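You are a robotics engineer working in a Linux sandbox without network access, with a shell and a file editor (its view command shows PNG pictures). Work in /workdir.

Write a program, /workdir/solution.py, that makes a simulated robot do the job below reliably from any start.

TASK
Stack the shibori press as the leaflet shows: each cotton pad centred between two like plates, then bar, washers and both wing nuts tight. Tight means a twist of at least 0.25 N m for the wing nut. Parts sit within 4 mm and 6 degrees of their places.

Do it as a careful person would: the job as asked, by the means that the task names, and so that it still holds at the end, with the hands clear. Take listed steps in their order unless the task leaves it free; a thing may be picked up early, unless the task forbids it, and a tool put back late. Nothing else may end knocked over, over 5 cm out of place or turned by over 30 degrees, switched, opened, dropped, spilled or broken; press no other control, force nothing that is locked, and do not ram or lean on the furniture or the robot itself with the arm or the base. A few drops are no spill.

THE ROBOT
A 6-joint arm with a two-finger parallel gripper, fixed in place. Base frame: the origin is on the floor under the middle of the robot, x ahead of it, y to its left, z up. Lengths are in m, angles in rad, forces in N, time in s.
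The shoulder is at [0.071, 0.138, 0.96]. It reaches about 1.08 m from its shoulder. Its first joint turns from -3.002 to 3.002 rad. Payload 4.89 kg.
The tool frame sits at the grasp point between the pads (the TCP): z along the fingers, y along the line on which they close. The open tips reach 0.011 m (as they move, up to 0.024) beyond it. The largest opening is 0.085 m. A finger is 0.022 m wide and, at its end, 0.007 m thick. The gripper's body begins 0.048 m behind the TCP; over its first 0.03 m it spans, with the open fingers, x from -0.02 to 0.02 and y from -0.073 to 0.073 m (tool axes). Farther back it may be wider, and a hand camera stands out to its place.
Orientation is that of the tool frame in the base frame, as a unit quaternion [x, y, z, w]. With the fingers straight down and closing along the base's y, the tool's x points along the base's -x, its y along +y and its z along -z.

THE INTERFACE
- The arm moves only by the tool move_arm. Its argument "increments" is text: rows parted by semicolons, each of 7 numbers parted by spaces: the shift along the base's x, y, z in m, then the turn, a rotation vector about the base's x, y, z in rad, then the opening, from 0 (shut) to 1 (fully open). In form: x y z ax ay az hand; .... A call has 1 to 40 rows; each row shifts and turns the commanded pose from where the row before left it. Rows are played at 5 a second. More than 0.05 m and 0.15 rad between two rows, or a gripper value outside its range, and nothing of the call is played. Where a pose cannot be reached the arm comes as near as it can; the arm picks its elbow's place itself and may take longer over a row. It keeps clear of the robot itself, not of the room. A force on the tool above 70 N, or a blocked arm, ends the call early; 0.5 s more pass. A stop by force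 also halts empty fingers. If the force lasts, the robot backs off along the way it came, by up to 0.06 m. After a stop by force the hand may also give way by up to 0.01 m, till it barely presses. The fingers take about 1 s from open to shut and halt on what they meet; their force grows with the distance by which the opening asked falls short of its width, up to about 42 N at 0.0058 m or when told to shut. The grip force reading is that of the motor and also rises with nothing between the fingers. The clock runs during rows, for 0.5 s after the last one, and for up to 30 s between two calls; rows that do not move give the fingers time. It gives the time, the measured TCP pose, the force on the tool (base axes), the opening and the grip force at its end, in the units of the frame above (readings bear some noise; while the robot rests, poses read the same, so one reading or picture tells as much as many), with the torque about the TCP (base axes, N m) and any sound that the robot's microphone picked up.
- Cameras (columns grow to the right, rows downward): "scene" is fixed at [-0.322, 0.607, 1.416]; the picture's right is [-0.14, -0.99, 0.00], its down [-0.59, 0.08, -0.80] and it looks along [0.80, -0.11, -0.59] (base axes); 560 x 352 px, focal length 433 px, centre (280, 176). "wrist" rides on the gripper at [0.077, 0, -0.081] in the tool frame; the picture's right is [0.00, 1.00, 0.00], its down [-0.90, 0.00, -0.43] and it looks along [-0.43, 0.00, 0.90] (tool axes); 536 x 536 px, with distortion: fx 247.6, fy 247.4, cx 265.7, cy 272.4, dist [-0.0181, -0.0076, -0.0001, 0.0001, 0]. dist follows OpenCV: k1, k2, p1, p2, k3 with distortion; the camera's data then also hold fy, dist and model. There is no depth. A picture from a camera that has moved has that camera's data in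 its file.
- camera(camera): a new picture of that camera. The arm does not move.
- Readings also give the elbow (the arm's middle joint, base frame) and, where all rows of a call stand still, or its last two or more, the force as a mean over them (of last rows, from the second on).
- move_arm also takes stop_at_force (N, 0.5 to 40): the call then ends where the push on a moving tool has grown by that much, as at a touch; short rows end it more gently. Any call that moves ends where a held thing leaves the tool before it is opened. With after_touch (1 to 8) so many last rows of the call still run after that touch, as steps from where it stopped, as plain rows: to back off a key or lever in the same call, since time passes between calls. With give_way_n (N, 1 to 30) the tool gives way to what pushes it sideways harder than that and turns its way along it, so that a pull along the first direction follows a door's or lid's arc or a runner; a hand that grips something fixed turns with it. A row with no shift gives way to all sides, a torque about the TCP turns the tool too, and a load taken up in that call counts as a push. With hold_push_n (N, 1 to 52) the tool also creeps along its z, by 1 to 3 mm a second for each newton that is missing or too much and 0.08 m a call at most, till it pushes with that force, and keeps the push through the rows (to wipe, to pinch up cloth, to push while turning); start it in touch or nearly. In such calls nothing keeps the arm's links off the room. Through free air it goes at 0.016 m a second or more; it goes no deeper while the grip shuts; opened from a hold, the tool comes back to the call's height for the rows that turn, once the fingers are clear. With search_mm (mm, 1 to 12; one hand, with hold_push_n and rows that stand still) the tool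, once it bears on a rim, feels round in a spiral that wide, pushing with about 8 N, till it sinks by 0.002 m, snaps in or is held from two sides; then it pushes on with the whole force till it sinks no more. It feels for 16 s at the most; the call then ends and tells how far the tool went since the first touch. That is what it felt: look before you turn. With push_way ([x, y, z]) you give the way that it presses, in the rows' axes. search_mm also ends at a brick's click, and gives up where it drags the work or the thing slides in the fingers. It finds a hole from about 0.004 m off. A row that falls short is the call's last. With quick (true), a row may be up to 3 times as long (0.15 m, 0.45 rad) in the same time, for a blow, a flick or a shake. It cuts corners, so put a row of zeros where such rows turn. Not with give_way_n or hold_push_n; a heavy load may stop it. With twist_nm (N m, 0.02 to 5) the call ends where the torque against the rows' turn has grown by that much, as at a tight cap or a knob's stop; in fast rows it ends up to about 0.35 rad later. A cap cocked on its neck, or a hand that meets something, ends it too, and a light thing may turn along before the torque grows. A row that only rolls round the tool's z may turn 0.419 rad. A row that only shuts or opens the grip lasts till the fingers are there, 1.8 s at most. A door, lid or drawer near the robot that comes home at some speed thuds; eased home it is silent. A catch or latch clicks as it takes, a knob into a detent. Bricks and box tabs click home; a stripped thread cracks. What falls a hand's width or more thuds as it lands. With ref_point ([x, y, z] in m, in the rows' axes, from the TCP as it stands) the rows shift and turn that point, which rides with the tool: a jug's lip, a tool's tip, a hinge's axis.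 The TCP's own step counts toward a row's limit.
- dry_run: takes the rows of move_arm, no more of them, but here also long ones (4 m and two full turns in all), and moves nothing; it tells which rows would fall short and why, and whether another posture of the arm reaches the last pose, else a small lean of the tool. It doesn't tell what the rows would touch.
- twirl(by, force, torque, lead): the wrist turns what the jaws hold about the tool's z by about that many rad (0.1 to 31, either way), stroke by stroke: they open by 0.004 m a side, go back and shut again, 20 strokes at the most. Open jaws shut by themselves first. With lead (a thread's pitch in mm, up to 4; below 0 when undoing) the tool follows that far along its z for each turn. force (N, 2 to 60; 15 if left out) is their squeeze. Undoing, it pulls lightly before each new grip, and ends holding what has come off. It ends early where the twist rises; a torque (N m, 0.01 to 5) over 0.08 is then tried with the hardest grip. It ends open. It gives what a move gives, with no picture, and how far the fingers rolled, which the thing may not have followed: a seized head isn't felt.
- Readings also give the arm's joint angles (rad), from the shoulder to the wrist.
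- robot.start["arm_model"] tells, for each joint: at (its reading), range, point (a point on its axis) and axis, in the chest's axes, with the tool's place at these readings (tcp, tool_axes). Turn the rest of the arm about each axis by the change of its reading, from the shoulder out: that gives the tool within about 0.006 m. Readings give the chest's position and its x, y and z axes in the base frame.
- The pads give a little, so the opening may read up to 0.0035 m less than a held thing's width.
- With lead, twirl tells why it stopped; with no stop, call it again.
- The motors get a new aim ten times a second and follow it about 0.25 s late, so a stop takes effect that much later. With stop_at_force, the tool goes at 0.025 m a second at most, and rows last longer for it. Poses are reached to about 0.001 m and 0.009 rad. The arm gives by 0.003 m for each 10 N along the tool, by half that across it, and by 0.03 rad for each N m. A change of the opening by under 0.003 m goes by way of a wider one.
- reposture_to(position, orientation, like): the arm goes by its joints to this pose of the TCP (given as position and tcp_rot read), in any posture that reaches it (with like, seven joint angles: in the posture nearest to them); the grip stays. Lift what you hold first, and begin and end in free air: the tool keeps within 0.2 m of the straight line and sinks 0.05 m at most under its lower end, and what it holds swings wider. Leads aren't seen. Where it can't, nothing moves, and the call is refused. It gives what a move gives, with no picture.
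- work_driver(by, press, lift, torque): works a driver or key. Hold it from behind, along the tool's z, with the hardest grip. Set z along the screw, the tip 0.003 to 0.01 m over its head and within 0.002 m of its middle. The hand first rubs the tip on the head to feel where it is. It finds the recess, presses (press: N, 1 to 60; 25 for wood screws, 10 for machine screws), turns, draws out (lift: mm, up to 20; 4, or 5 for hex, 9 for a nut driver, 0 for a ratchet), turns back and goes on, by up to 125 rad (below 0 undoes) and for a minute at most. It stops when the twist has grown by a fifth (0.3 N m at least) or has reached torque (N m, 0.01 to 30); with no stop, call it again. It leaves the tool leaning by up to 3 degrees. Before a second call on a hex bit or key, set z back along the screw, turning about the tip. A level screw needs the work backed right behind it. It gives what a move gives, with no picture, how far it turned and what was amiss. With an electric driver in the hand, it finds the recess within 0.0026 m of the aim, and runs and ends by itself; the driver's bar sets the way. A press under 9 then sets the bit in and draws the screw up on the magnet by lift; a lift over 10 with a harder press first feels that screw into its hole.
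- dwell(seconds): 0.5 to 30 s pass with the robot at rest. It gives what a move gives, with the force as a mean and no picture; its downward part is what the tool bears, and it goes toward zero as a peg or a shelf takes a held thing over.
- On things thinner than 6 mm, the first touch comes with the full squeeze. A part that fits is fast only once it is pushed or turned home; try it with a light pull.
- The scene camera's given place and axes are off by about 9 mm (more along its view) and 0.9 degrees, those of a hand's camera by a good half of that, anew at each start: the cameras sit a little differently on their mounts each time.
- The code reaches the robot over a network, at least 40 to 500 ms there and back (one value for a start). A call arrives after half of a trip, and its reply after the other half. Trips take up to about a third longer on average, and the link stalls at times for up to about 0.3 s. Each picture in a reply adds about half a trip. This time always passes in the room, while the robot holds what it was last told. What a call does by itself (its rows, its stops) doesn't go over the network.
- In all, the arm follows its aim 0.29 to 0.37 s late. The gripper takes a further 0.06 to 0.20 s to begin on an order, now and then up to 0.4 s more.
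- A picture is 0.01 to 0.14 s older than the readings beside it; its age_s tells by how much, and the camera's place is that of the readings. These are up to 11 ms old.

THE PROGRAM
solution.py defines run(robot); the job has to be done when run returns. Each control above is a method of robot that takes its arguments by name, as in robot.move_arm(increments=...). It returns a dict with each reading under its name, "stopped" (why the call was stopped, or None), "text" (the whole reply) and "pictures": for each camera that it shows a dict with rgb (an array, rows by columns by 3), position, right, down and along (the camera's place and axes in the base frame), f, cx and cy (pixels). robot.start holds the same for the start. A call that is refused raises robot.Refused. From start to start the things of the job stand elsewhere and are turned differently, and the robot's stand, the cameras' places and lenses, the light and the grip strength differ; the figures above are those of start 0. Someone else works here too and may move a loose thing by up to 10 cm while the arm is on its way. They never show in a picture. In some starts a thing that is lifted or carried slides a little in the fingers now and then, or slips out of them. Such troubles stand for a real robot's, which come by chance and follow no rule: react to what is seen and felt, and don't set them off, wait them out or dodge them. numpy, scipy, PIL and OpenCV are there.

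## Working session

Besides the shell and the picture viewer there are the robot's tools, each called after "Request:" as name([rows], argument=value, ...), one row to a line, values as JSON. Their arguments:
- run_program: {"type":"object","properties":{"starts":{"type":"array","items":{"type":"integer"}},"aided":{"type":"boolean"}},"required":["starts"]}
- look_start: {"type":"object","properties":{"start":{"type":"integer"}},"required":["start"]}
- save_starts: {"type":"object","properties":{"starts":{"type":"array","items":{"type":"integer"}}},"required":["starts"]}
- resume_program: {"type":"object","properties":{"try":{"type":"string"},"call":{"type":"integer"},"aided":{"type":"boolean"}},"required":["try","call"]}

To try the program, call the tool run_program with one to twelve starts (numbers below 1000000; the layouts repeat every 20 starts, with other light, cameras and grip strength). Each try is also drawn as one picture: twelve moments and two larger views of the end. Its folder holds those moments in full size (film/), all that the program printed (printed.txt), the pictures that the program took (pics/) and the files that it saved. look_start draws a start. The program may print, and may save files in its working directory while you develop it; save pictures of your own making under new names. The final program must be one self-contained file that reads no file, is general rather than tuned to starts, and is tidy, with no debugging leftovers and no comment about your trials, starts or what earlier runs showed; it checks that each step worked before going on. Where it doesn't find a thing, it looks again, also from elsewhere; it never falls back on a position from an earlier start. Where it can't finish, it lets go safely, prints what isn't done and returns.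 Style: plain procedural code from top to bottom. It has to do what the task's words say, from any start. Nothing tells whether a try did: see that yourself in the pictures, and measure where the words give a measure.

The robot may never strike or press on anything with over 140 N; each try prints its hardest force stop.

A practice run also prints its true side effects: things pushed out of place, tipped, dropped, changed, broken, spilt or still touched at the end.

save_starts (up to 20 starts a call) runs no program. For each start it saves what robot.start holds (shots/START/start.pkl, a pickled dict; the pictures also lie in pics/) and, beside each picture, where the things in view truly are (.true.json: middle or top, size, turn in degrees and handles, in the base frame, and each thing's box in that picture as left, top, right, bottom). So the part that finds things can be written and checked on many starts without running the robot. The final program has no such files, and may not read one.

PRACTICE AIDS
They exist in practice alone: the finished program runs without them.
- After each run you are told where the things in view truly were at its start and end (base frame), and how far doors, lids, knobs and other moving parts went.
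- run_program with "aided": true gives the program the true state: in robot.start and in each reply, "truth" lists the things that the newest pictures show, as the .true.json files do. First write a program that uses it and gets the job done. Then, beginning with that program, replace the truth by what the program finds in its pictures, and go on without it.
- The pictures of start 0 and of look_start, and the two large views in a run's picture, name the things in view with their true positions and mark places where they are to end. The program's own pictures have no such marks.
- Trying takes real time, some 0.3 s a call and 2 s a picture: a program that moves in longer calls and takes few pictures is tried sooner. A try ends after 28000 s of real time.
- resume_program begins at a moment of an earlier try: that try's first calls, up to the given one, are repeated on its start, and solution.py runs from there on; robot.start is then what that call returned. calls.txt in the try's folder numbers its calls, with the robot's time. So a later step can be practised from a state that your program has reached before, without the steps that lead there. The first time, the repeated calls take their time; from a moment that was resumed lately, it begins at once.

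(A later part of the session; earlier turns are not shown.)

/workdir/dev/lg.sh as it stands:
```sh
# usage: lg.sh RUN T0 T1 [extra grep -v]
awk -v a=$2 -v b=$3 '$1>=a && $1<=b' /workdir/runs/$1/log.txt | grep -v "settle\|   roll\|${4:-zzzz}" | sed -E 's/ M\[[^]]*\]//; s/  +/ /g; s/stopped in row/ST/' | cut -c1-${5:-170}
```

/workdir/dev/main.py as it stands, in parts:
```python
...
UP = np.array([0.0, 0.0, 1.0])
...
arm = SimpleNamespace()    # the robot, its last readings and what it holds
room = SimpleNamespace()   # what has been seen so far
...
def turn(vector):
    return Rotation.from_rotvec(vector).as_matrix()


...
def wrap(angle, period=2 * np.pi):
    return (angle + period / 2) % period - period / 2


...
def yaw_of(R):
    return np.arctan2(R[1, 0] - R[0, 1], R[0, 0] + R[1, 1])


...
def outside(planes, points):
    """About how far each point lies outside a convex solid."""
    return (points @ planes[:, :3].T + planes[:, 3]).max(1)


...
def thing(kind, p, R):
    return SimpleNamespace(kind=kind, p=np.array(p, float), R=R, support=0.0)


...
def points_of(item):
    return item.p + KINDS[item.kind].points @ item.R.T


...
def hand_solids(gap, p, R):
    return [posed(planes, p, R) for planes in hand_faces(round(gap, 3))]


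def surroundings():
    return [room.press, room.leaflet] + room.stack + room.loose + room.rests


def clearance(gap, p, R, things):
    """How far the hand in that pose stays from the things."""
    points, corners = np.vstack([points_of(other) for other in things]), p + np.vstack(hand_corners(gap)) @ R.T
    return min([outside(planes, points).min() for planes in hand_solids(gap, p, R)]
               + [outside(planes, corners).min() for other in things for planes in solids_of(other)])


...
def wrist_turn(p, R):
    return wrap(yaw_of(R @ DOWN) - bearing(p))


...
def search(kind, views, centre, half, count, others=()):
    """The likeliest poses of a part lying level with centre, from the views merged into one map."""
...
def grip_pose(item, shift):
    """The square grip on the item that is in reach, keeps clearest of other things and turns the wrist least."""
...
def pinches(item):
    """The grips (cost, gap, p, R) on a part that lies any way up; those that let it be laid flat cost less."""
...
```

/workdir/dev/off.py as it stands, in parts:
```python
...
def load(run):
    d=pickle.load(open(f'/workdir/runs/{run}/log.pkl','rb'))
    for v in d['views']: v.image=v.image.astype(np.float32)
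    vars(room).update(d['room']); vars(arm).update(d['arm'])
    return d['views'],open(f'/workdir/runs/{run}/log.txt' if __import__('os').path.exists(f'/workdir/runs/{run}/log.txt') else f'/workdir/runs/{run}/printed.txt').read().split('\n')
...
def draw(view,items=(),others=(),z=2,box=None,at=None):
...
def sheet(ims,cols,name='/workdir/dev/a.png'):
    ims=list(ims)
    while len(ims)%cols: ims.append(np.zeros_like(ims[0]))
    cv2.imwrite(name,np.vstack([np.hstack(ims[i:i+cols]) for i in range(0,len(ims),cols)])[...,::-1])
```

View /workdir/dev/a.png

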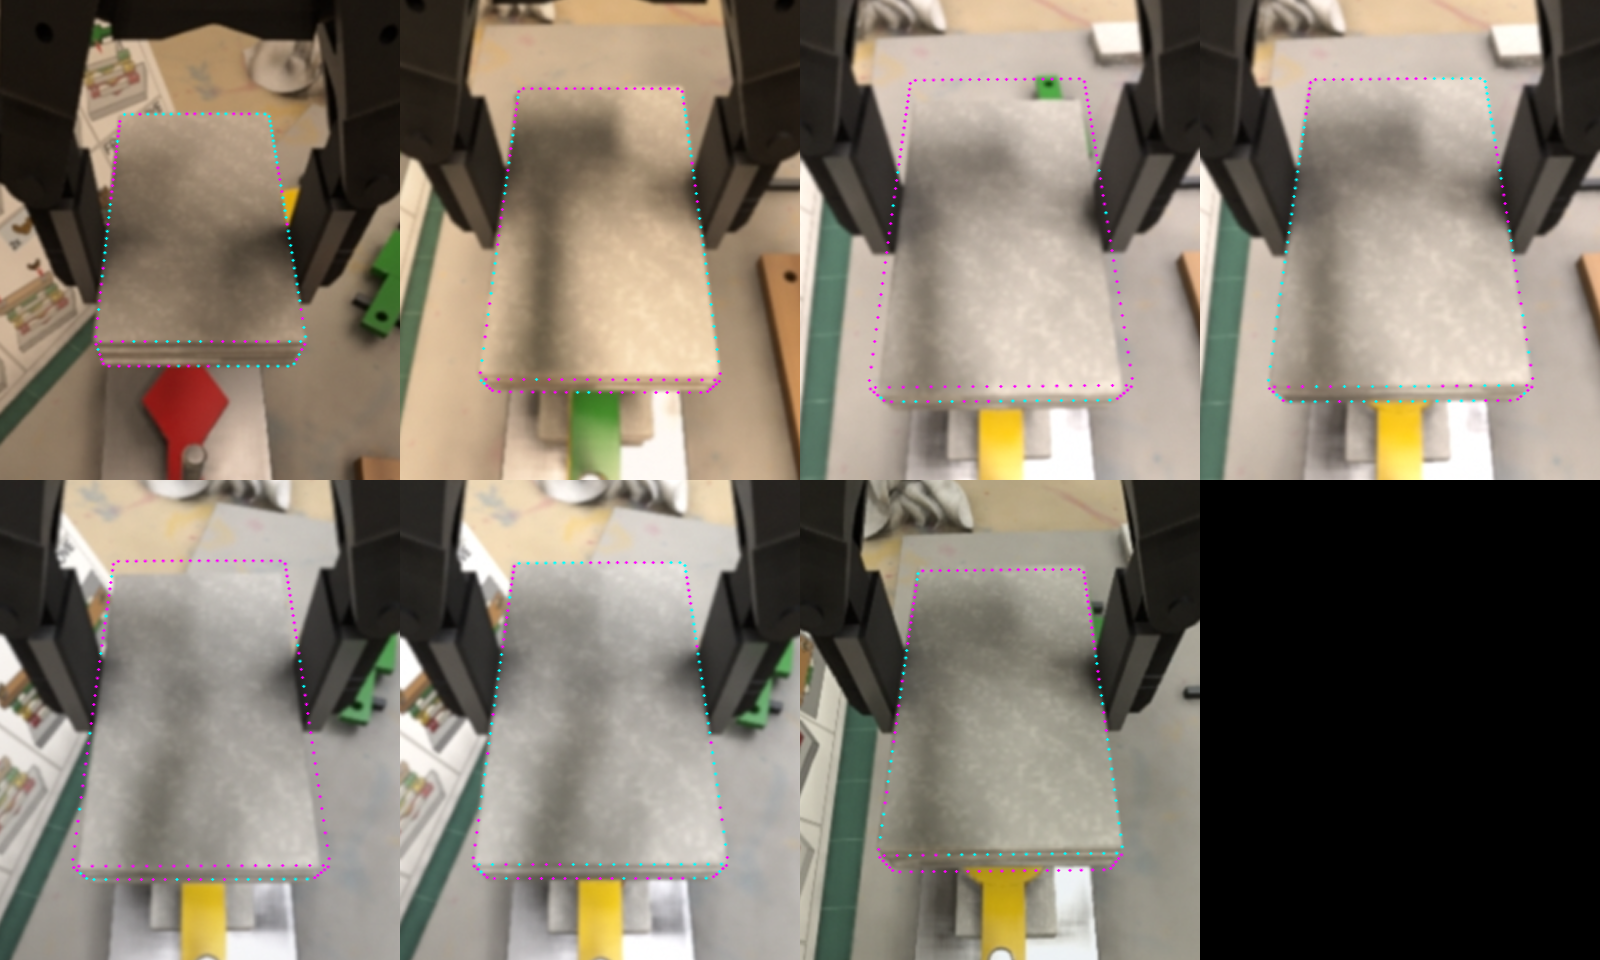

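```bash
cd /workdir/dev && cat > t25.py <<'E'
from off import *
import glob,os
rows=[]
for d in sorted(glob.glob('../runs/024_start*')+glob.glob('../runs/020_start*')):
    run=os.path.basename(d)
    V,L=load(run); k=None; held=None
    for l in L:
        m=re.search(r'PRESS base\((\S+) (\S+) (\S+) y(\S+)',l)
        if m: a=[float(x) for x in m.groups()]; room.press=thing('base',np.array(a[:3])/1e3,turn(np.radians(a[3])*UP))
        m=re.search(r'pic (\d+)',l)
        if m: k=int(m.group(1))
        num=lambda s: np.array(re.findall(r'-?\d+\.?\d*',s),float)
        m=re.search(r' pick pad.*\[([^\]]*)\] rot\[([^\]]*)\]',l)
        if m: exp=num(m.group(1)); held=None
        m=re.search(r'  held \[([^\]]*)\] rot\[([^\]]*)\] s(\S+)',l)
        if m: held=num(m.group(1)); rot=num(m.group(2)); s=float(m.group(3)); hv=V[k]
        m=re.search(r'inspect ([147]) pad\((\S+) (\S+) (\S+) y(\S+).* s(\S+)\)',l)
        if m and held is not None:
            p=np.array(m.groups()[1:4],float)/1e3
            y=hv.axes[:,0]; x=np.cross(y,-UP)
            off=(p-room.press.p)*1e3
            rows.append([int(m.group(1)),*(held-exp),s,off@x,off@y,np.degrees(wrap(np.radians(float(m.group(5)))-yaw_of(room.press.R),np.pi))]); held=None
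A=np.array(rows); np.set_printoptions(precision=2); 
print(A[np.argsort(A[:,1])]); ok=np.abs(A[:,1:4]).max(1)<2.5
print(ok.sum(),'err with measured',A[ok,5].mean(),A[ok,5].std(),'with expected',(A[ok,5]+A[ok,1]).mean(),(A[ok,5]+A[ok,1]).std(), 'y',A[ok,6].mean(),A[ok,6].std(),(A[ok,6]+A[ok,2]).mean(),(A[ok,6]+A[ok,2]).std())
E
python3 t25.py; cat > t26.py <<'E'
from off import *
V,L=load('024_start42')
it=thing('green',[.5421,.4344,.7484],turn(np.radians(-13.8)*UP))
room.stack=room.stack[:8]; room.loose=[thing('bar',[.427,.424,.7484],turn(np.radians(163)*UP))]; arm.p=np.array([0,0,2.])
p,R,g=grip_pose(it,0); print(p*1e3,R[:,2],g,(it.p-room.press.p)@room.press.R*1e3)
for o in surroundings():
    c=clearance(g,p+0.002*UP,R,[o])
    if c<0.012: print(o.kind,c*1e3,np.array([outside(pl,points_of(o)).min()*1e3 for pl in hand_solids(g,p+0.002*UP,R)]))
sheet([draw(V[k],[it],[room.press],z=1.2) for k in (58,59)],2)
E
python3 t26.py;  sh lg.sh 024_start42 695 708 zz; grep settle ../runs/024_start42/log.txt | awk '$1>699 && $1<708' | cut -c1-140
```

```text
[[ 4.   -1.5   0.5   0.    0.7   0.67 -0.63 -0.3 ]
 [ 4.   -1.4   0.2   0.    0.6   1.63  0.48 -0.4 ]
 [ 7.   -1.    0.3   0.    0.61 -0.22 -0.96 -0.7 ]
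 [ 1.   -0.8   0.3   0.    0.63  1.06 -0.12  0.4 ]
 [ 1.   -0.8   0.    0.    0.66  1.25 -0.69  0.  ]
 [ 4.   -0.8  -0.3   0.    0.62 -0.07 -0.77 -1.3 ]
 [ 1.   -0.8  -0.2   0.    0.73  0.71 -0.48 -0.4 ]
 [ 7.   -0.7   0.2   0.    0.57  1.63  0.91 -0.4 ]
 [ 1.   -0.7  -0.1   0.    0.69  0.81 -0.94  0.1 ]
 [ 1.   -0.7  -0.2   0.    0.73  0.21  0.29  0.4 ]
 [ 1.   -0.6  -0.2   0.    0.67  0.92  0.16  0.8 ]
 [ 4.   -0.6   0.1  -1.    0.65  0.4  -0.82  0.1 ]
 [ 7.   -0.6   0.7   0.    0.67  0.5  -0.15 -0.3 ]
 [ 1.   -0.6   0.4   0.    0.71  1.9  -0.34 -0.1 ]
 [ 4.   -0.5   0.3   2.4   0.65  0.22 -0.8   0.  ]
 [ 1.   -0.5   0.3   0.    0.72  0.71 -0.92 -0.5 ]
 [ 1.   -0.5   0.1   0.    0.69  0.49  0.32 -0.3 ]
 [ 4.   -0.5  -0.3   0.    0.62  0.91 -0.99  0.4 ]
 [ 1.   -0.4   0.6   0.    0.7   0.46 -0.06 -0.2 ]
 [ 4.   -0.4   0.5   6.6   0.72  1.2  -0.1  -0.5 ]
 [ 7.   -0.4   0.7   0.    0.61  0.27  0.11 -0.6 ]
 [ 7.   -0.2   0.2   0.    0.61  1.64  0.03 -0.3 ]
 [ 4.   -0.2   0.    0.    0.74  1.59 -0.38 -0.6 ]
 [ 7.   -0.2   0.1   0.    0.7  -0.12 -0.03 -0.8 ]
 [ 1.   -0.1  -0.4   0.    0.6   1.25  0.4   0.7 ]
 [ 4.   -0.1  -0.3   0.    0.67  0.18 -0.24 -0.1 ]
 [ 4.   -0.1   0.5   0.    0.68  0.28 -0.81 -0.2 ]
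 [ 7.   -0.1   0.5   0.    0.65  0.64 -0.36 -0.5 ]
 [ 7.   -0.1  -0.1   0.    0.61  0.64  0.01 -0.5 ]
 [ 1.   -0.1   0.2   0.    0.62  0.73 -0.42 -0.4 ]
 [ 7.    0.   -0.6   0.    0.65 -0.14  0.34 -0.1 ]
 [ 1.    0.   -0.2   0.    0.66  1.08 -0.17 -0.4 ]
 [ 4.   -0.    0.    0.    0.58  0.71  0.03 -0.5 ]
 [ 7.    0.1  -0.3   0.    0.71  0.37 -0.65  0.  ]
 [ 4.    0.1  -0.3   0.    0.72  0.37 -0.52  0.2 ]
 [ 7.    0.1  -0.1   0.    0.8   1.04 -0.72 -0.5 ]
 [ 1.    0.1   0.6   0.    0.55 -0.02 -0.06  0.7 ]
 [ 1.    0.1   0.9   0.    0.71  0.85 -0.31  0.3 ]
 [ 1.    0.2  -0.1   0.    0.6   0.39  0.46  0.5 ]
 [ 4.    0.3   0.1   0.    0.65  0.03  0.42 -0.2 ]
 [ 1.    0.3   0.2   0.    0.65  0.67 -0.89 -0.6 ]
 [ 4.    0.4   0.5   0.    0.6   0.94 -0.45 -0.6 ]
 [ 7.    0.4   0.7   0.    0.63 -0.35  0.17 -0.3 ]
 [ 4.    0.4   0.1   0.    0.65  0.74 -0.29 -0.5 ]
 [ 7.    0.4   0.8   0.    0.56  0.44  0.13 -0.4 ]
 [ 4.    0.4   1.4   0.    0.69  1.56 -0.52 -0.2 ]
 [ 1.    0.4   0.4  -0.7   0.7   0.52 -0.64  0.1 ]
 [ 1.    0.5   0.3   0.    0.6   0.91  0.85 -0.2 ]
 [ 7.    0.5   0.4   0.    0.63  0.07  0.21 -1.1 ]
 [ 7.    0.5   0.5   0.    0.64 -0.2   0.05  0.1 ]
 [ 1.    0.6   0.3   0.7   0.63 -0.05  0.01  0.2 ]
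 [ 4.    0.9   0.3   0.    0.65 -0.63 -0.31 -0.3 ]
 [ 1.    1.    0.6   1.6   0.8   1.77  0.07 -0.1 ]
 [ 7.    1.2   0.8   0.    0.6  -1.02  0.17  0.  ]
 [ 4.    1.7   0.7   0.    0.64  1.08  0.49 -0.1 ]]
54 err with measured 0.5995325925925878 0.6193653475674502 with expected 0.5069399999999953 0.7639382899549304 y -0.1913822222222132 0.475595894321065 0.03269185185186087 0.6318787101589339
[541.6 432.4 773.3] [ 0.   0.1 -1. ] 0.06 [-13.2 -94.4   0. ]
base -0.4404714949628463 [51.9 72.5 82.1 38.4 64.8 -0.4 63.7 26.8]
pad 7.250759084894476 [ 80.2  52.6  56.6  15.2 100.6  21.2  77.1   7.4]
yellow 7.03703970481806 [ 72.1  58.3  57.9   7.1 103.9  22.   75.2   7.8]
green 5.170079238283831 [ 64.2  57.3  59.3   5.2 105.3  22.5  72.2   7.9]
pad 3.243779504046751 [ 50.3  54.7  57.4   3.3 102.7  29.   63.2   4.5]
bar 6.143204246361611 [127.   85.   90.   62.    6.1  51.5  20.2  59.8]
 699.7 pic 58
 699.7 conf green(542.1 434.4 748.4 y-13.8 t0.0 s0.79) True
 707.0 PICK FAILED green(541.8 434.5 748.4 y-13.8 t0.0 s0.72) p[542.2 431.8 779.3] F[-0.6 -0.4 1. ] gap59.9 ST 4: the force on the tool changed by as much a none
 705.2    settle [ 0.3  0.3 -0.3] [-0.  -0.   0.2] p[541.1 431.  784.5] F[-0.1  0.4  0.3] M[-0.04, -0.02, -0.03] gap60.2 
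```

View /workdir/dev/a.png

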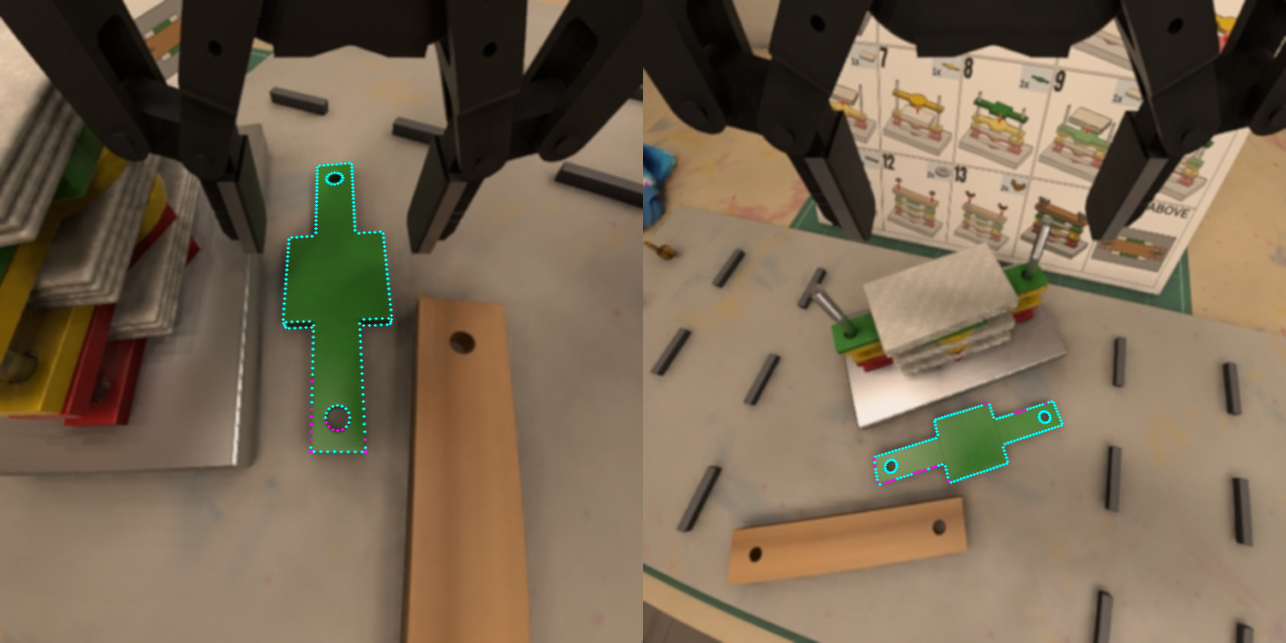

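```bash
cd /workdir && cat dev/tl.py | head -20; for r in 41 42 43 44 45 46 48 49 55; do echo -n "$r: "; awk '/twist/{t=$3} /tighten /{printf "%s:%s@%d ", substr($3,1,1), t, $1}' runs/024_start$r/log.txt; echo; done; sh dev/lg.sh 024_start40 220 345 "pic \|lumps" 150
```

```text
import re,sys
out=[]
for l in open(f'/workdir/runs/{sys.argv[1]}/log.txt'):
    m=re.match(r'\s*[\d.]+\s+roll \S+ w(\S+) .*M\[\S+ \S+ (\S+)\] gap(\S+)',l)
    if m: out.append('%d'%round(100*float(m[2]))); continue
    m=re.match(r'\s*[\d.]+\s+twist (\S+)',l)
    if m: out.append('[%.0f]'%(100*float(m[1]))); continue
    m=re.match(r'\s*[\d.]+\s+moving (\S+)',l)
    if m: out.append('%s'%m[1]); continue
    if 'regrip' in l: out.append('|'); continue
    if not re.search('tighten|UNDO|REDO|grip_nut F|SOUND',l): continue
    print(l.rstrip()[:75],'   ',' '.join(out[-70:])); out=[]
print(' '.join(out))
41: T:0.090@1133 T:0.100@1218 T:0.200@1245 T:0.160@1302 T:0.560@1373 T:1.030@1427 T:0.590@1464 
42: T:0.100@1646 T:0.080@1702 T:0.180@1778 T:0.170@1889 T:0.550@1990 T:0.680@2028 T:1.130@2068 
43: T:0.080@1523 T:0.080@1557 T:0.160@1617 T:0.380@1724 T:0.520@1828 T:0.640@1862 T:0.550@1914 
44: T:0.100@1088 T:0.100@1170 T:0.170@1206 T:0.350@1281 T:0.560@1360 T:1.110@1390 T:0.530@1427 
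45: T:0.090@1725 T:0.080@1851 T:0.170@1926 T:0.200@2003 T:0.520@2114 T:0.600@2174 T:0.590@2219 
46: T:0.140@1444 T:0.090@1528 T:0.570@1681 T:0.160@1804 T:0.750@1887 T:0.770@1977 T:0.610@2020 
48: T:0.090@1131 T:0.080@1195 T:0.180@1255 T:0.160@1320 T:0.720@1411 T:0.730@1449 T:0.800@1486 
49: T:0.080@1172 T:0.110@1262 T:0.170@1313 T:0.160@1369 T:0.810@1445 T:0.600@1471 T:0.590@1499 
55: T:0.080@1274 T:0.090@1336 T:0.170@1400 T:0.160@1520 T:0.510@1608 T:0.760@1651 T:0.580@1681 
 223.6 pick red(595.2 305.6 758.9 y-45.0 t0.0 s0.84) p[596.1 305.9 801.8] F[ 0.6 -0.7 0.2] gap48.7 [ 0.6 -0. 21.6] rot[ 0. 0. -32.8]
 227.0 STOP ST 14: the held thing left the tool; the commanded pose is now the measured one
 227.0 PLACE FAILED 2 p[598.3 610.7 953.4] F[-0.6 -0.2 -0.3] gap8.7 ST 14: the held thing left the tool; the command z-goal 137.9
 245.0 conf red(552.6 511.2 749.9 y-39.2 t0.0 s0.79) True
 245.0 EXAMINE red [599.6 610.3 955.3] 20 red(552.6 511.2 749.9 y-39.2 t0.0 s0.79) []
 273.8 pad_in_place 1 False
 273.8 PADS [ 1.7 -1. ] -0.5 s0.29
 288.8 pad_in_place 1 False
 288.8 PADS [ 1.8 -2.2] -0.3 s0.33
 303.2 conf pad(595.4 603.6 779.9 y-38.1 t0.0 s0.70) True
 303.2 EXAMINE pad [598.3 610.4 749.9] 32 pad(595.4 603.6 779.9 y-38.1 t0.0 s0.70) ['pad(595.0 603.5 780.9 y-38.2 t0.4 s0.75)']
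 303.2 check_pads False 1
 303.2 clearest 932 (71, array([591.6, 606.6, 802.5]), array([ 23.2, -18.3, -95.5]))
 327.9 shift_aside None p[590.4 608.4 808.4] F[ 0.8 -0.3 0. ] gap71.2 ST 4: the force on the tool changed by as much a
```

```bash
cd /workdir && sh dev/lg.sh 024_start40 328 560 "pic \|lumps\|conf\|lower" 140; echo; sh dev/lg.sh 024_start45 700 1240 "pic \|lumps\|conf\|lower" 130; echo; sh dev/lg.sh 024_start43 170 350 "pic \|lower" 150;
```

```text
 346.2 EXAMINE pad [582.9 614.9 956.2] 36 pad(595.2 603.7 779.9 y-38.1 t0.0 s0.74) []
 346.2 clearest 932 (71, array([580.4, 615.3, 799.5]), array([ 23.3, -18.2, -95.5]))
 368.6 shift_aside None p[572. 621.7 835.2] F[ 6. -0.2 -1.1] gap71.2 ST 3: the force on the tool changed by as much a
 387.0 EXAMINE pad [563.5 628.5 954.8] 40 pad(595.1 603.7 779.9 y-38.0 t0.0 s0.69) []
 387.0 clearest 932 (71, array([598.9, 600.8, 802.5]), array([-23.3, 18.2, -95.5]))
 413.4 shift_aside None p[601.3 599.5 810.2] F[ 0.2 -0.7 1.4] gap71.3 ST 3: the force on the tool changed by as much a
 432.5 EXAMINE pad [606.7 594.1 956. ] 44 pad(595.4 603.5 779.9 y-38.5 t0.0 s0.71) []
 432.5 clearest 932 (71, array([607.1, 594.2, 803.8]), array([ 0., 0., -100.]))
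 488.3 set_aside None p[587.7 313.9 783.2] F[0.2 0.7 0.5] gap80.7 
 488.3 shift_aside None p[587.7 313.9 783.2] F[0.2 0.7 0.5] gap80.7 
 506.9 EXAMINE pad [587.1 314. 956.1] 48 pad(597.2 304.0 755.3 y-45.4 t5.8 s0.83) []
 506.9 check_pads True 1
 540.5 pick pad(597.2 304.0 755.3 y-45.4 t5.8 s0.83) p[581.8 319.9 795.1] F[ 0.6 -0.1 -0.2] gap56.1 [-20.3 -0. 22.3] rot[0. 0. 0.]
 545.8 held [-21. -0.1 22.3] rot[ 0.3 -0.1 -0.1] s0.69
 555.6 place 1 p[581.9 623.3 802.8] F[0.2 0.1 1. ] gap56.1 ST 3: the force on the tool changed by as much a z-goal 0.6

 707.0 pick washer(156.9 694.4 757.2 y-44.4 t0.0 s0.73) p[157.2 694.5 801.1] F[1.1 0.4 0.1] gap22.6 [ 0.1 0. 23.8] rot[0. 0. 0.]
 709.8 STOP ST 10: the held thing left the tool; the commanded pose is now the measured one
 709.8 PLACE FAILED 10 p[294.2 652.8 952.5] F[ 2.2 -0.5 -0.3] gap0.0 ST 10: the held thing left the tool; the command z-goal 54.5
 731.6 EXAMINE washer [290.9 653.9 953.7] 50 washer(274.9 648.5 748.2 y-43.9 t0.0 s0.72) []
 777.5 PICK FAILED washer(274.9 648.5 748.2 y-43.9 t0.0 s0.72) p[278.5 644.2 780.8] F[ 0. 0.2 -0.4] gap0.0 none
 801.0 EXAMINE washer [278.8 644.3 952.6] 56 washer(274.9 648.6 748.2 y-40.2 t0.0 s0.67) []
 849.8 PICK FAILED washer(274.9 648.6 748.2 y-40.2 t0.0 s0.67) p[277.3 643.9 779.9] F[-0.2 -0.4 -0.1] gap0.0 none
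 873.6 EXAMINE washer [276.1 646.4 954.7] 62 washer(274.8 648.2 748.2 y-39.9 t0.0 s0.73) []
 934.1 PICK FAILED washer(274.8 648.2 748.2 y-39.9 t0.0 s0.73) p[278.4 644.3 780.3] F[0.2 0.1 0.8] gap0.0 none
 958.1 EXAMINE washer [278.1 644.1 953.6] 69 washer(274.6 648.4 748.2 y-39.2 t0.0 s0.70) []
 993.7 PICK FAILED washer(274.6 648.4 748.2 y-39.2 t0.0 s0.70) p[278.9 644.9 781.2] F[ 0.2 0.2 -0.5] gap0.2 none
1018.2 EXAMINE washer [278.9 644.5 953.9] 74 washer(274.6 648.5 748.2 y-46.6 t0.0 s0.63) []
1067.1 PICK FAILED washer(274.6 648.5 748.2 y-46.6 t0.0 s0.63) p[275.9 647.8 775.8] F[ 0.3 -0.5 5.2] gap0.0 none
1092.0 EXAMINE washer [274.4 647.6 953.1] 80 washer(275.8 649.4 748.2 y-51.7 t0.0 s0.78) []
1131.4 pick washer(275.8 649.4 748.2 y-51.7 t0.0 s0.78) p[275.6 649.9 791.9] F[0. 0.2 0.2] gap23.8 [ 0.2 0. 24.7] rot[0. 0. 0.]
1136.7 held [ 0.6 1. 24.7] rot[ 0.3 -0.2 -164.7] s0.72
1150.1 entered p[467.3 599.8 917.4] F[ 0.7 -0.7 0.1] gap23.5 
1152.7 place 10 p[467.9 599.6 897.3] F[-1.2 1.6 0.4] gap23.5 z-goal -1.6
1161.0 inspect 10 washer(468.0 598.6 874.2 y-68.4 t0.0 s0.62) (array([ 0.9, 0.5, -0. ]), True)
1199.9 pick washer(107.3 644.8 757.2 y-58.8 t0.0 s0.72) p[107.8 645.7 799.8] F[-0.5 0.4 -0.4] gap23.4 [ 0.3 0. 23.1] rot[0. 0. 0.]
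1206.6 held [-0.5 0.6 23.1] rot[ 0.1 -0.1 -10.5] s0.70
1221.9 entered p[536.3 477.2 916.1] F[0.9 0. 0.6] gap23.4 
1224.5 place 11 p[536.1 477.2 896. ] F[ 0. -1.2 4.6] gap22.4 z-goal -1.3
1236.6 inspect 11 washer(535.9 478.0 874.2 y-62.2 t0.0 s0.71) (array([-0.7, -0.2, -0. ]), True)

 180.7 conf pad(781.7 275.1 757.5 y43.9 t0.0 s0.17) False
 190.2 conf pad(794.3 278.3 746.2 y45.1 t3.5 s0.35) False
 190.2 PICK FAILED pad(779.4 280.0 748.5 y45.0 t0.0 s0.71) p[766.1 260.4 957.2] F[ 0.1 -0.7 0.4] gap85.3 none
 204.6 lumps pad [(6626, array([766.2, 307.4, 768.2]))]
 204.6 conf pad(765.8 306.7 748.5 y43.6 t0.0 s0.73) True
 204.6 EXAMINE pad [766.1 260.4 957.2] 19 pad(765.8 306.7 748.5 y43.6 t0.0 s0.73) []
 204.6 check_pads True 1
 204.6 clearest 276 (71, array([776.7, 317. , 772.4]), array([ 0., 0., -100.]))
 255.1 set_aside None p[350.7 700.9 782.2] F[-0.9 -0.4 0.9] gap80.6 
 255.1 shift_aside None p[350.7 700.9 782.2] F[-0.9 -0.4 0.9] gap80.6 
 275.2 lumps pad [(9839, array([503.6, 697.7, 819.7])), (6597, array([354.8, 685.7, 778.2])), (237, array([476.8, 742.6, 832.4]))]
 275.2 conf pad(361.9 689.9 753.6 y-44.8 t5.6 s0.79) True
 275.2 EXAMINE pad [349.1 699.3 953.8] 23 pad(361.9 689.9 753.6 y-44.8 t5.6 s0.79) []
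 275.2 check_pads True 1
 305.6 conf pad(361.3 689.9 753.9 y-45.0 t5.7 s0.83) True
 318.4 pick pad(361.9 689.9 753.6 y-44.8 t5.6 s0.79) p[374.8 678.3 798.1] F[-0.3 0. -1.2] gap56.0 [-20.3 0. 22.5] rot[ 0. 0. 180.]
 327.2 held [-21. -0.2 22.5] rot[ 0.1 -0.2 179.8] s0.73
 337.9 place 1 p[535.4 585.6 801.8] F[-0.3 0.2 0.5] gap56.0 ST 3: the force on the tool changed by as much a z-goal 0.8
 346.1 conf pad(550.2 570.3 778.5 y134.6 t0.0 s0.53) False
 346.1 conf pad(550.2 570.3 778.5 y-45.3 t0.0 s0.52) False
 346.1 conf pad(527.9 592.8 778.5 y134.9 t0.0 s0.27) False
 350.0 conf pad(550.1 571.0 778.5 y-44.6 t0.0 s0.68) True
 350.0 inspect 1 pad(550.1 571.0 778.5 y-44.6 t0.0 s0.68) (array([-0.2, 0.3, -0. ]), True)
```

```bash
cd /workdir && sh dev/lg.sh 024_start45 731 780 "lumps" 130; for k in pad bar washer nut 'red\|conf yellow\|conf green'; do echo "$k"; cat runs/02[04]_*/log.txt | grep "conf $k" | sed -E 's/.* s([0-9.]+)\) (\w+)/\1 \2/' | awk '{b=int($1*20); if(b>15)b=15; h[b" "$2]++} END{for(b=4;b<=15;b++) printf "%.2f:%d/%d ", b/20, h[b" True"], h[b" False"]; print ""}'; done; cat runs/02[04]_*/log.txt | grep "conf pad" | grep "s0.4\|s0.5[0-4]" | cut -c1-80 | head -40; cd dev; cat > t27.py <<'E'
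from off import *
V,L=load('024_start40')
room.stack=room.stack[:1]; room.loose=[]
it=thing('pad',[.5954,.6036,.7799],turn(np.radians(-38.1)*UP))
o=pinches(it)
for goal,stop,u in (([591.6,606.6,802.5],[590.4,608.4,808.4],0),([580.4,615.3,799.5],[572,621.7,835.2],1),([598.9,600.8,802.5],[601.3,599.5,810.2],2)):
    c=[x for x in o if np.linalg.norm(x[2]*1e3-goal)<1.0 and abs(wrist_turn(x[2],x[3]))<2.6]
    for _,g,p,R in c:
        for q in (p,np.array(stop)/1e3,p-0.025*R[:,2],p-0.05*R[:,2]):
            print(q*1e3,R[:,2],R[:,0],np.array([outside(pl,points_of(room.press)).min()*1e3 for pl in hand_solids(g,q,R)]))
        print()
E
python3 t27.py
```

```text
 731.6 pic 53
 731.6 conf washer(107.5 644.6 757.2 y-60.0 t0.0 s0.86) True
 731.6 conf washer(274.9 648.5 748.2 y-43.9 t0.0 s0.72) True
 731.6 EXAMINE washer [290.9 653.9 953.7] 50 washer(274.9 648.5 748.2 y-43.9 t0.0 s0.72) []
 758.7 pic 54
 758.7 conf washer(277.9 644.3 757.2 y-52.6 t0.0 s0.48) True
 769.7 pic 55
 769.7 conf washer(278.1 644.1 757.2 y-57.1 t0.0 s0.50) True
 777.5 PICK FAILED washer(274.9 648.5 748.2 y-43.9 t0.0 s0.72) p[278.5 644.2 780.8] F[ 0. 0.2 -0.4] gap0.0 none
pad
0.20:0/9 0.25:0/17 0.30:0/24 0.35:0/23 0.40:0/12 0.45:0/14 0.50:0/11 0.55:11/1 0.60:16/12 0.65:25/5 0.70:42/2 0.75:173/4 
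bar
0.20:0/1 0.25:0/0 0.30:0/0 0.35:0/0 0.40:0/0 0.45:0/0 0.50:0/0 0.55:2/0 0.60:1/0 0.65:6/0 0.70:7/0 0.75:18/0 
washer
0.20:0/0 0.25:0/0 0.30:0/0 0.35:0/2 0.40:0/6 0.45:8/1 0.50:9/0 0.55:8/0 0.60:18/0 0.65:15/0 0.70:10/0 0.75:23/0 
nut
0.20:0/0 0.25:0/0 0.30:0/1 0.35:0/0 0.40:0/2 0.45:1/0 0.50:2/0 0.55:7/0 0.60:8/0 0.65:22/0 0.70:34/0 0.75:52/0 
red\|conf yellow\|conf green
0.20:0/0 0.25:0/0 0.30:0/0 0.35:0/0 0.40:0/0 0.45:0/0 0.50:0/0 0.55:0/0 0.60:0/0 0.65:0/0 0.70:5/0 0.75:255/0 
 658.3    conf pad(479.2 570.8 838.4 y-45.3 t0.0 s0.54) False
 658.3    conf pad(471.1 562.6 838.4 y134.6 t0.0 s0.49) False
 520.3    conf pad(368.1 464.0 809.0 y-45.1 t0.0 s0.52) False
 520.3    conf pad(370.6 441.3 809.0 y-45.7 t0.0 s0.41) False
 743.3    conf pad(315.1 512.3 758.0 y45.0 t0.0 s0.49) False
 743.3    conf pad(315.1 512.3 758.0 y45.0 t0.0 s0.50) False
 581.1    conf pad(506.0 490.9 808.4 y-116.1 t0.0 s0.45) False
 646.6    conf pad(541.1 552.7 757.4 y-27.0 t0.0 s0.48) False
 646.6    conf pad(541.1 552.7 757.4 y-27.0 t0.0 s0.48) False
 672.5    conf pad(490.6 748.8 740.6 y-44.3 t17.7 s0.49) False
 672.5    conf pad(490.6 748.7 740.5 y-44.3 t17.0 s0.49) False
 700.7    conf pad(719.5 524.3 751.4 y-44.4 t39.4 s0.48) False
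 700.7    conf pad(715.2 518.9 748.4 y-44.4 t0.0 s0.40) False
 726.8    conf pad(470.1 429.8 757.4 y-26.8 t0.0 s0.54) False
 726.8    conf pad(477.0 426.4 757.4 y-26.8 t0.0 s0.47) False
 809.3    conf pad(534.7 556.0 757.4 y-26.8 t0.0 s0.42) False
 861.4    conf pad(656.2 586.6 747.6 y-44.5 t29.7 s0.43) False
 888.1    conf pad(476.9 426.5 757.4 y-26.8 t0.0 s0.50) False
 888.1    conf pad(470.3 429.8 757.4 y-26.8 t0.0 s0.54) False
 983.6    conf pad(720.1 522.0 736.5 y-44.4 t8.6 s0.46) False
1040.9    conf pad(634.8 594.0 743.7 y-44.6 t0.0 s0.40) False
1176.2    conf pad(564.3 663.0 743.7 y-44.8 t0.0 s0.41) False
1253.8    conf pad(461.7 513.3 757.7 y45.2 t0.0 s0.52) False
1333.8    conf pad(636.6 595.0 742.2 y-44.6 t18.8 s0.42) False
1413.5    conf pad(461.5 513.3 757.7 y45.2 t0.0 s0.54) False
1499.2    conf pad(634.5 593.9 743.7 y-44.7 t0.0 s0.40) False
1499.2    conf pad(678.7 550.3 743.7 y-44.5 t0.0 s0.41) False
1685.1    conf pad(677.8 550.9 743.7 y-44.7 t0.0 s0.40) False
1685.1    conf pad(678.2 550.4 743.7 y-44.7 t0.0 s0.40) False
 346.1    conf pad(550.2 570.3 778.5 y134.6 t0.0 s0.53) False
 346.1    conf pad(550.2 570.3 778.5 y-45.3 t0.0 s0.52) False
 580.8    conf pad(548.8 570.3 808.5 y-45.3 t0.0 s0.51) False
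 757.0    conf pad(548.9 572.5 838.5 y-45.4 t0.0 s0.49) False
 237.3    conf pad(456.1 479.4 778.1 y-48.9 t0.0 s0.46) False
 357.3    conf pad(557.7 421.8 808.7 y-47.9 t0.0 s0.46) False
 357.3    conf pad(545.2 410.7 808.7 y131.8 t0.0 s0.45) False
 496.8    conf pad(774.4 113.5 733.5 y45.0 t0.6 s0.42) False
[591.6 606.6 802.5] [ 0.2 -0.2 -1. ] [-0.8  0.6 -0.3] [ 6.6  8.5 29.4 18.4  9.6 18.1 18.6 18.6]
[590.4 608.4 808.4] [ 0.2 -0.2 -1. ] [-0.8  0.6 -0.3] [12.8 11.  30.8 16.6 14.3 18.7 17.1 17.1]
[585.8 611.1 826.4] [ 0.2 -0.2 -1. ] [-0.8  0.6 -0.3] [31.6 14.4 36.  11.9 28.7 28.5 12.7 12.7]
[580.  615.7 850.3] [ 0.2 -0.2 -1. ] [-0.8  0.6 -0.3] [56.6 20.3 59.9 11.9 38.5 25.2 10.9 10.9]

[591.6 606.6 802.5] [ 0.2 -0.2 -1. ] [ 0.8 -0.6  0.3] [  6.6   6.  -12.5  18.4  18.1   9.6  18.6  18.6]
[590.4 608.4 808.4] [ 0.2 -0.2 -1. ] [ 0.8 -0.6  0.3] [ 12.8  12.2 -12.2  16.6  18.7  14.3  17.1  17.1]
[585.8 611.1 826.4] [ 0.2 -0.2 -1. ] [ 0.8 -0.6  0.3] [31.6 31.  -5.4 11.9 28.5 28.7 12.7 12.7]
[580.  615.7 850.3] [ 0.2 -0.2 -1. ] [ 0.8 -0.6  0.3] [56.6 56.  19.6 11.9 25.2 38.5 10.9 10.9]

[580.5 615.3 799.5] [ 0.2 -0.2 -1. ] [-0.8  0.6 -0.3] [ 7.9 20.4 40.9  6.4  7.4 17.4  7.4  7.4]
[572.  621.7 835.2] [ 0.2 -0.2 -1. ] [-0.8  0.6 -0.3] [45.2 28.3 45.9 -2.1 35.3 24.9  1.6 -1.3]
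[574.7 619.8 823.4] [ 0.2 -0.2 -1. ] [-0.8  0.6 -0.3] [32.9 26.3 45.6  0.5 26.5 25.1  2.2  1.5]
[568.9 624.4 847.3] [ 0.2 -0.2 -1. ] [-0.8  0.6 -0.3] [57.9 32.2 45.6 -2.4 38.5 25.1  7.8 -1.4]

[580.5 615.3 799.5] [ 0.2 -0.2 -1. ] [ 0.8 -0.6  0.3] [ 7.9  9.5 -4.3  6.4 17.4  7.4  7.4  7.4]
[572.  621.7 835.2] [ 0.2 -0.2 -1. ] [ 0.8 -0.6  0.3] [45.2 44.5  8.2 -2.1 24.9 35.3 -1.3  1.6]
[574.7 619.8 823.4] [ 0.2 -0.2 -1. ] [ 0.8 -0.6  0.3] [32.9 32.3  1.6  0.5 25.1 26.5  1.5  2.2]
[568.9 624.4 847.3] [ 0.2 -0.2 -1. ] [ 0.8 -0.6  0.3] [57.9 57.3 20.9 -2.4 25.1 38.5 -1.4  7.8]

[599.2 600.6 802.5] [-0.2  0.2 -1. ] [-0.8  0.6  0.3] [  7.7   7.1 -11.2  14.8   9.4  18.5  15.3  15.3]
[601.3 599.5 810.2] [-0.2  0.2 -1. ] [-0.8  0.6  0.3] [15.8 15.1 -9.9 13.6 15.4 19.4 13.8 13.8]
[605.  596.1 826.4] [-0.2  0.2 -1. ] [-0.8  0.6  0.3] [32.7 32.1 -4.3  8.9 28.5 26.4  9.4  9.4]
[610.8 591.5 850.3] [-0.2  0.2 -1. ] [-0.8  0.6  0.3] [57.7 57.1 20.7  8.3 39.3 24.2  9.5  7.3]

[599.2 600.6 802.5] [-0.2  0.2 -1. ] [ 0.8 -0.6 -0.3] [ 7.7 12.  33.  14.8 18.5  9.4 15.3 15.3]
[601.3 599.5 810.2] [-0.2  0.2 -1. ] [ 0.8 -0.6 -0.3] [15.8 13.9 34.2 13.6 19.4 15.4 13.8 13.8]
[605.  596.1 826.4] [-0.2  0.2 -1. ] [ 0.8 -0.6 -0.3] [32.7 17.9 38.3  8.9 26.4 28.5  9.4  9.4]
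[610.8 591.5 850.3] [-0.2  0.2 -1. ] [ 0.8 -0.6 -0.3] [57.7 23.8 56.3  8.3 24.2 39.3  7.3  9.5]
```

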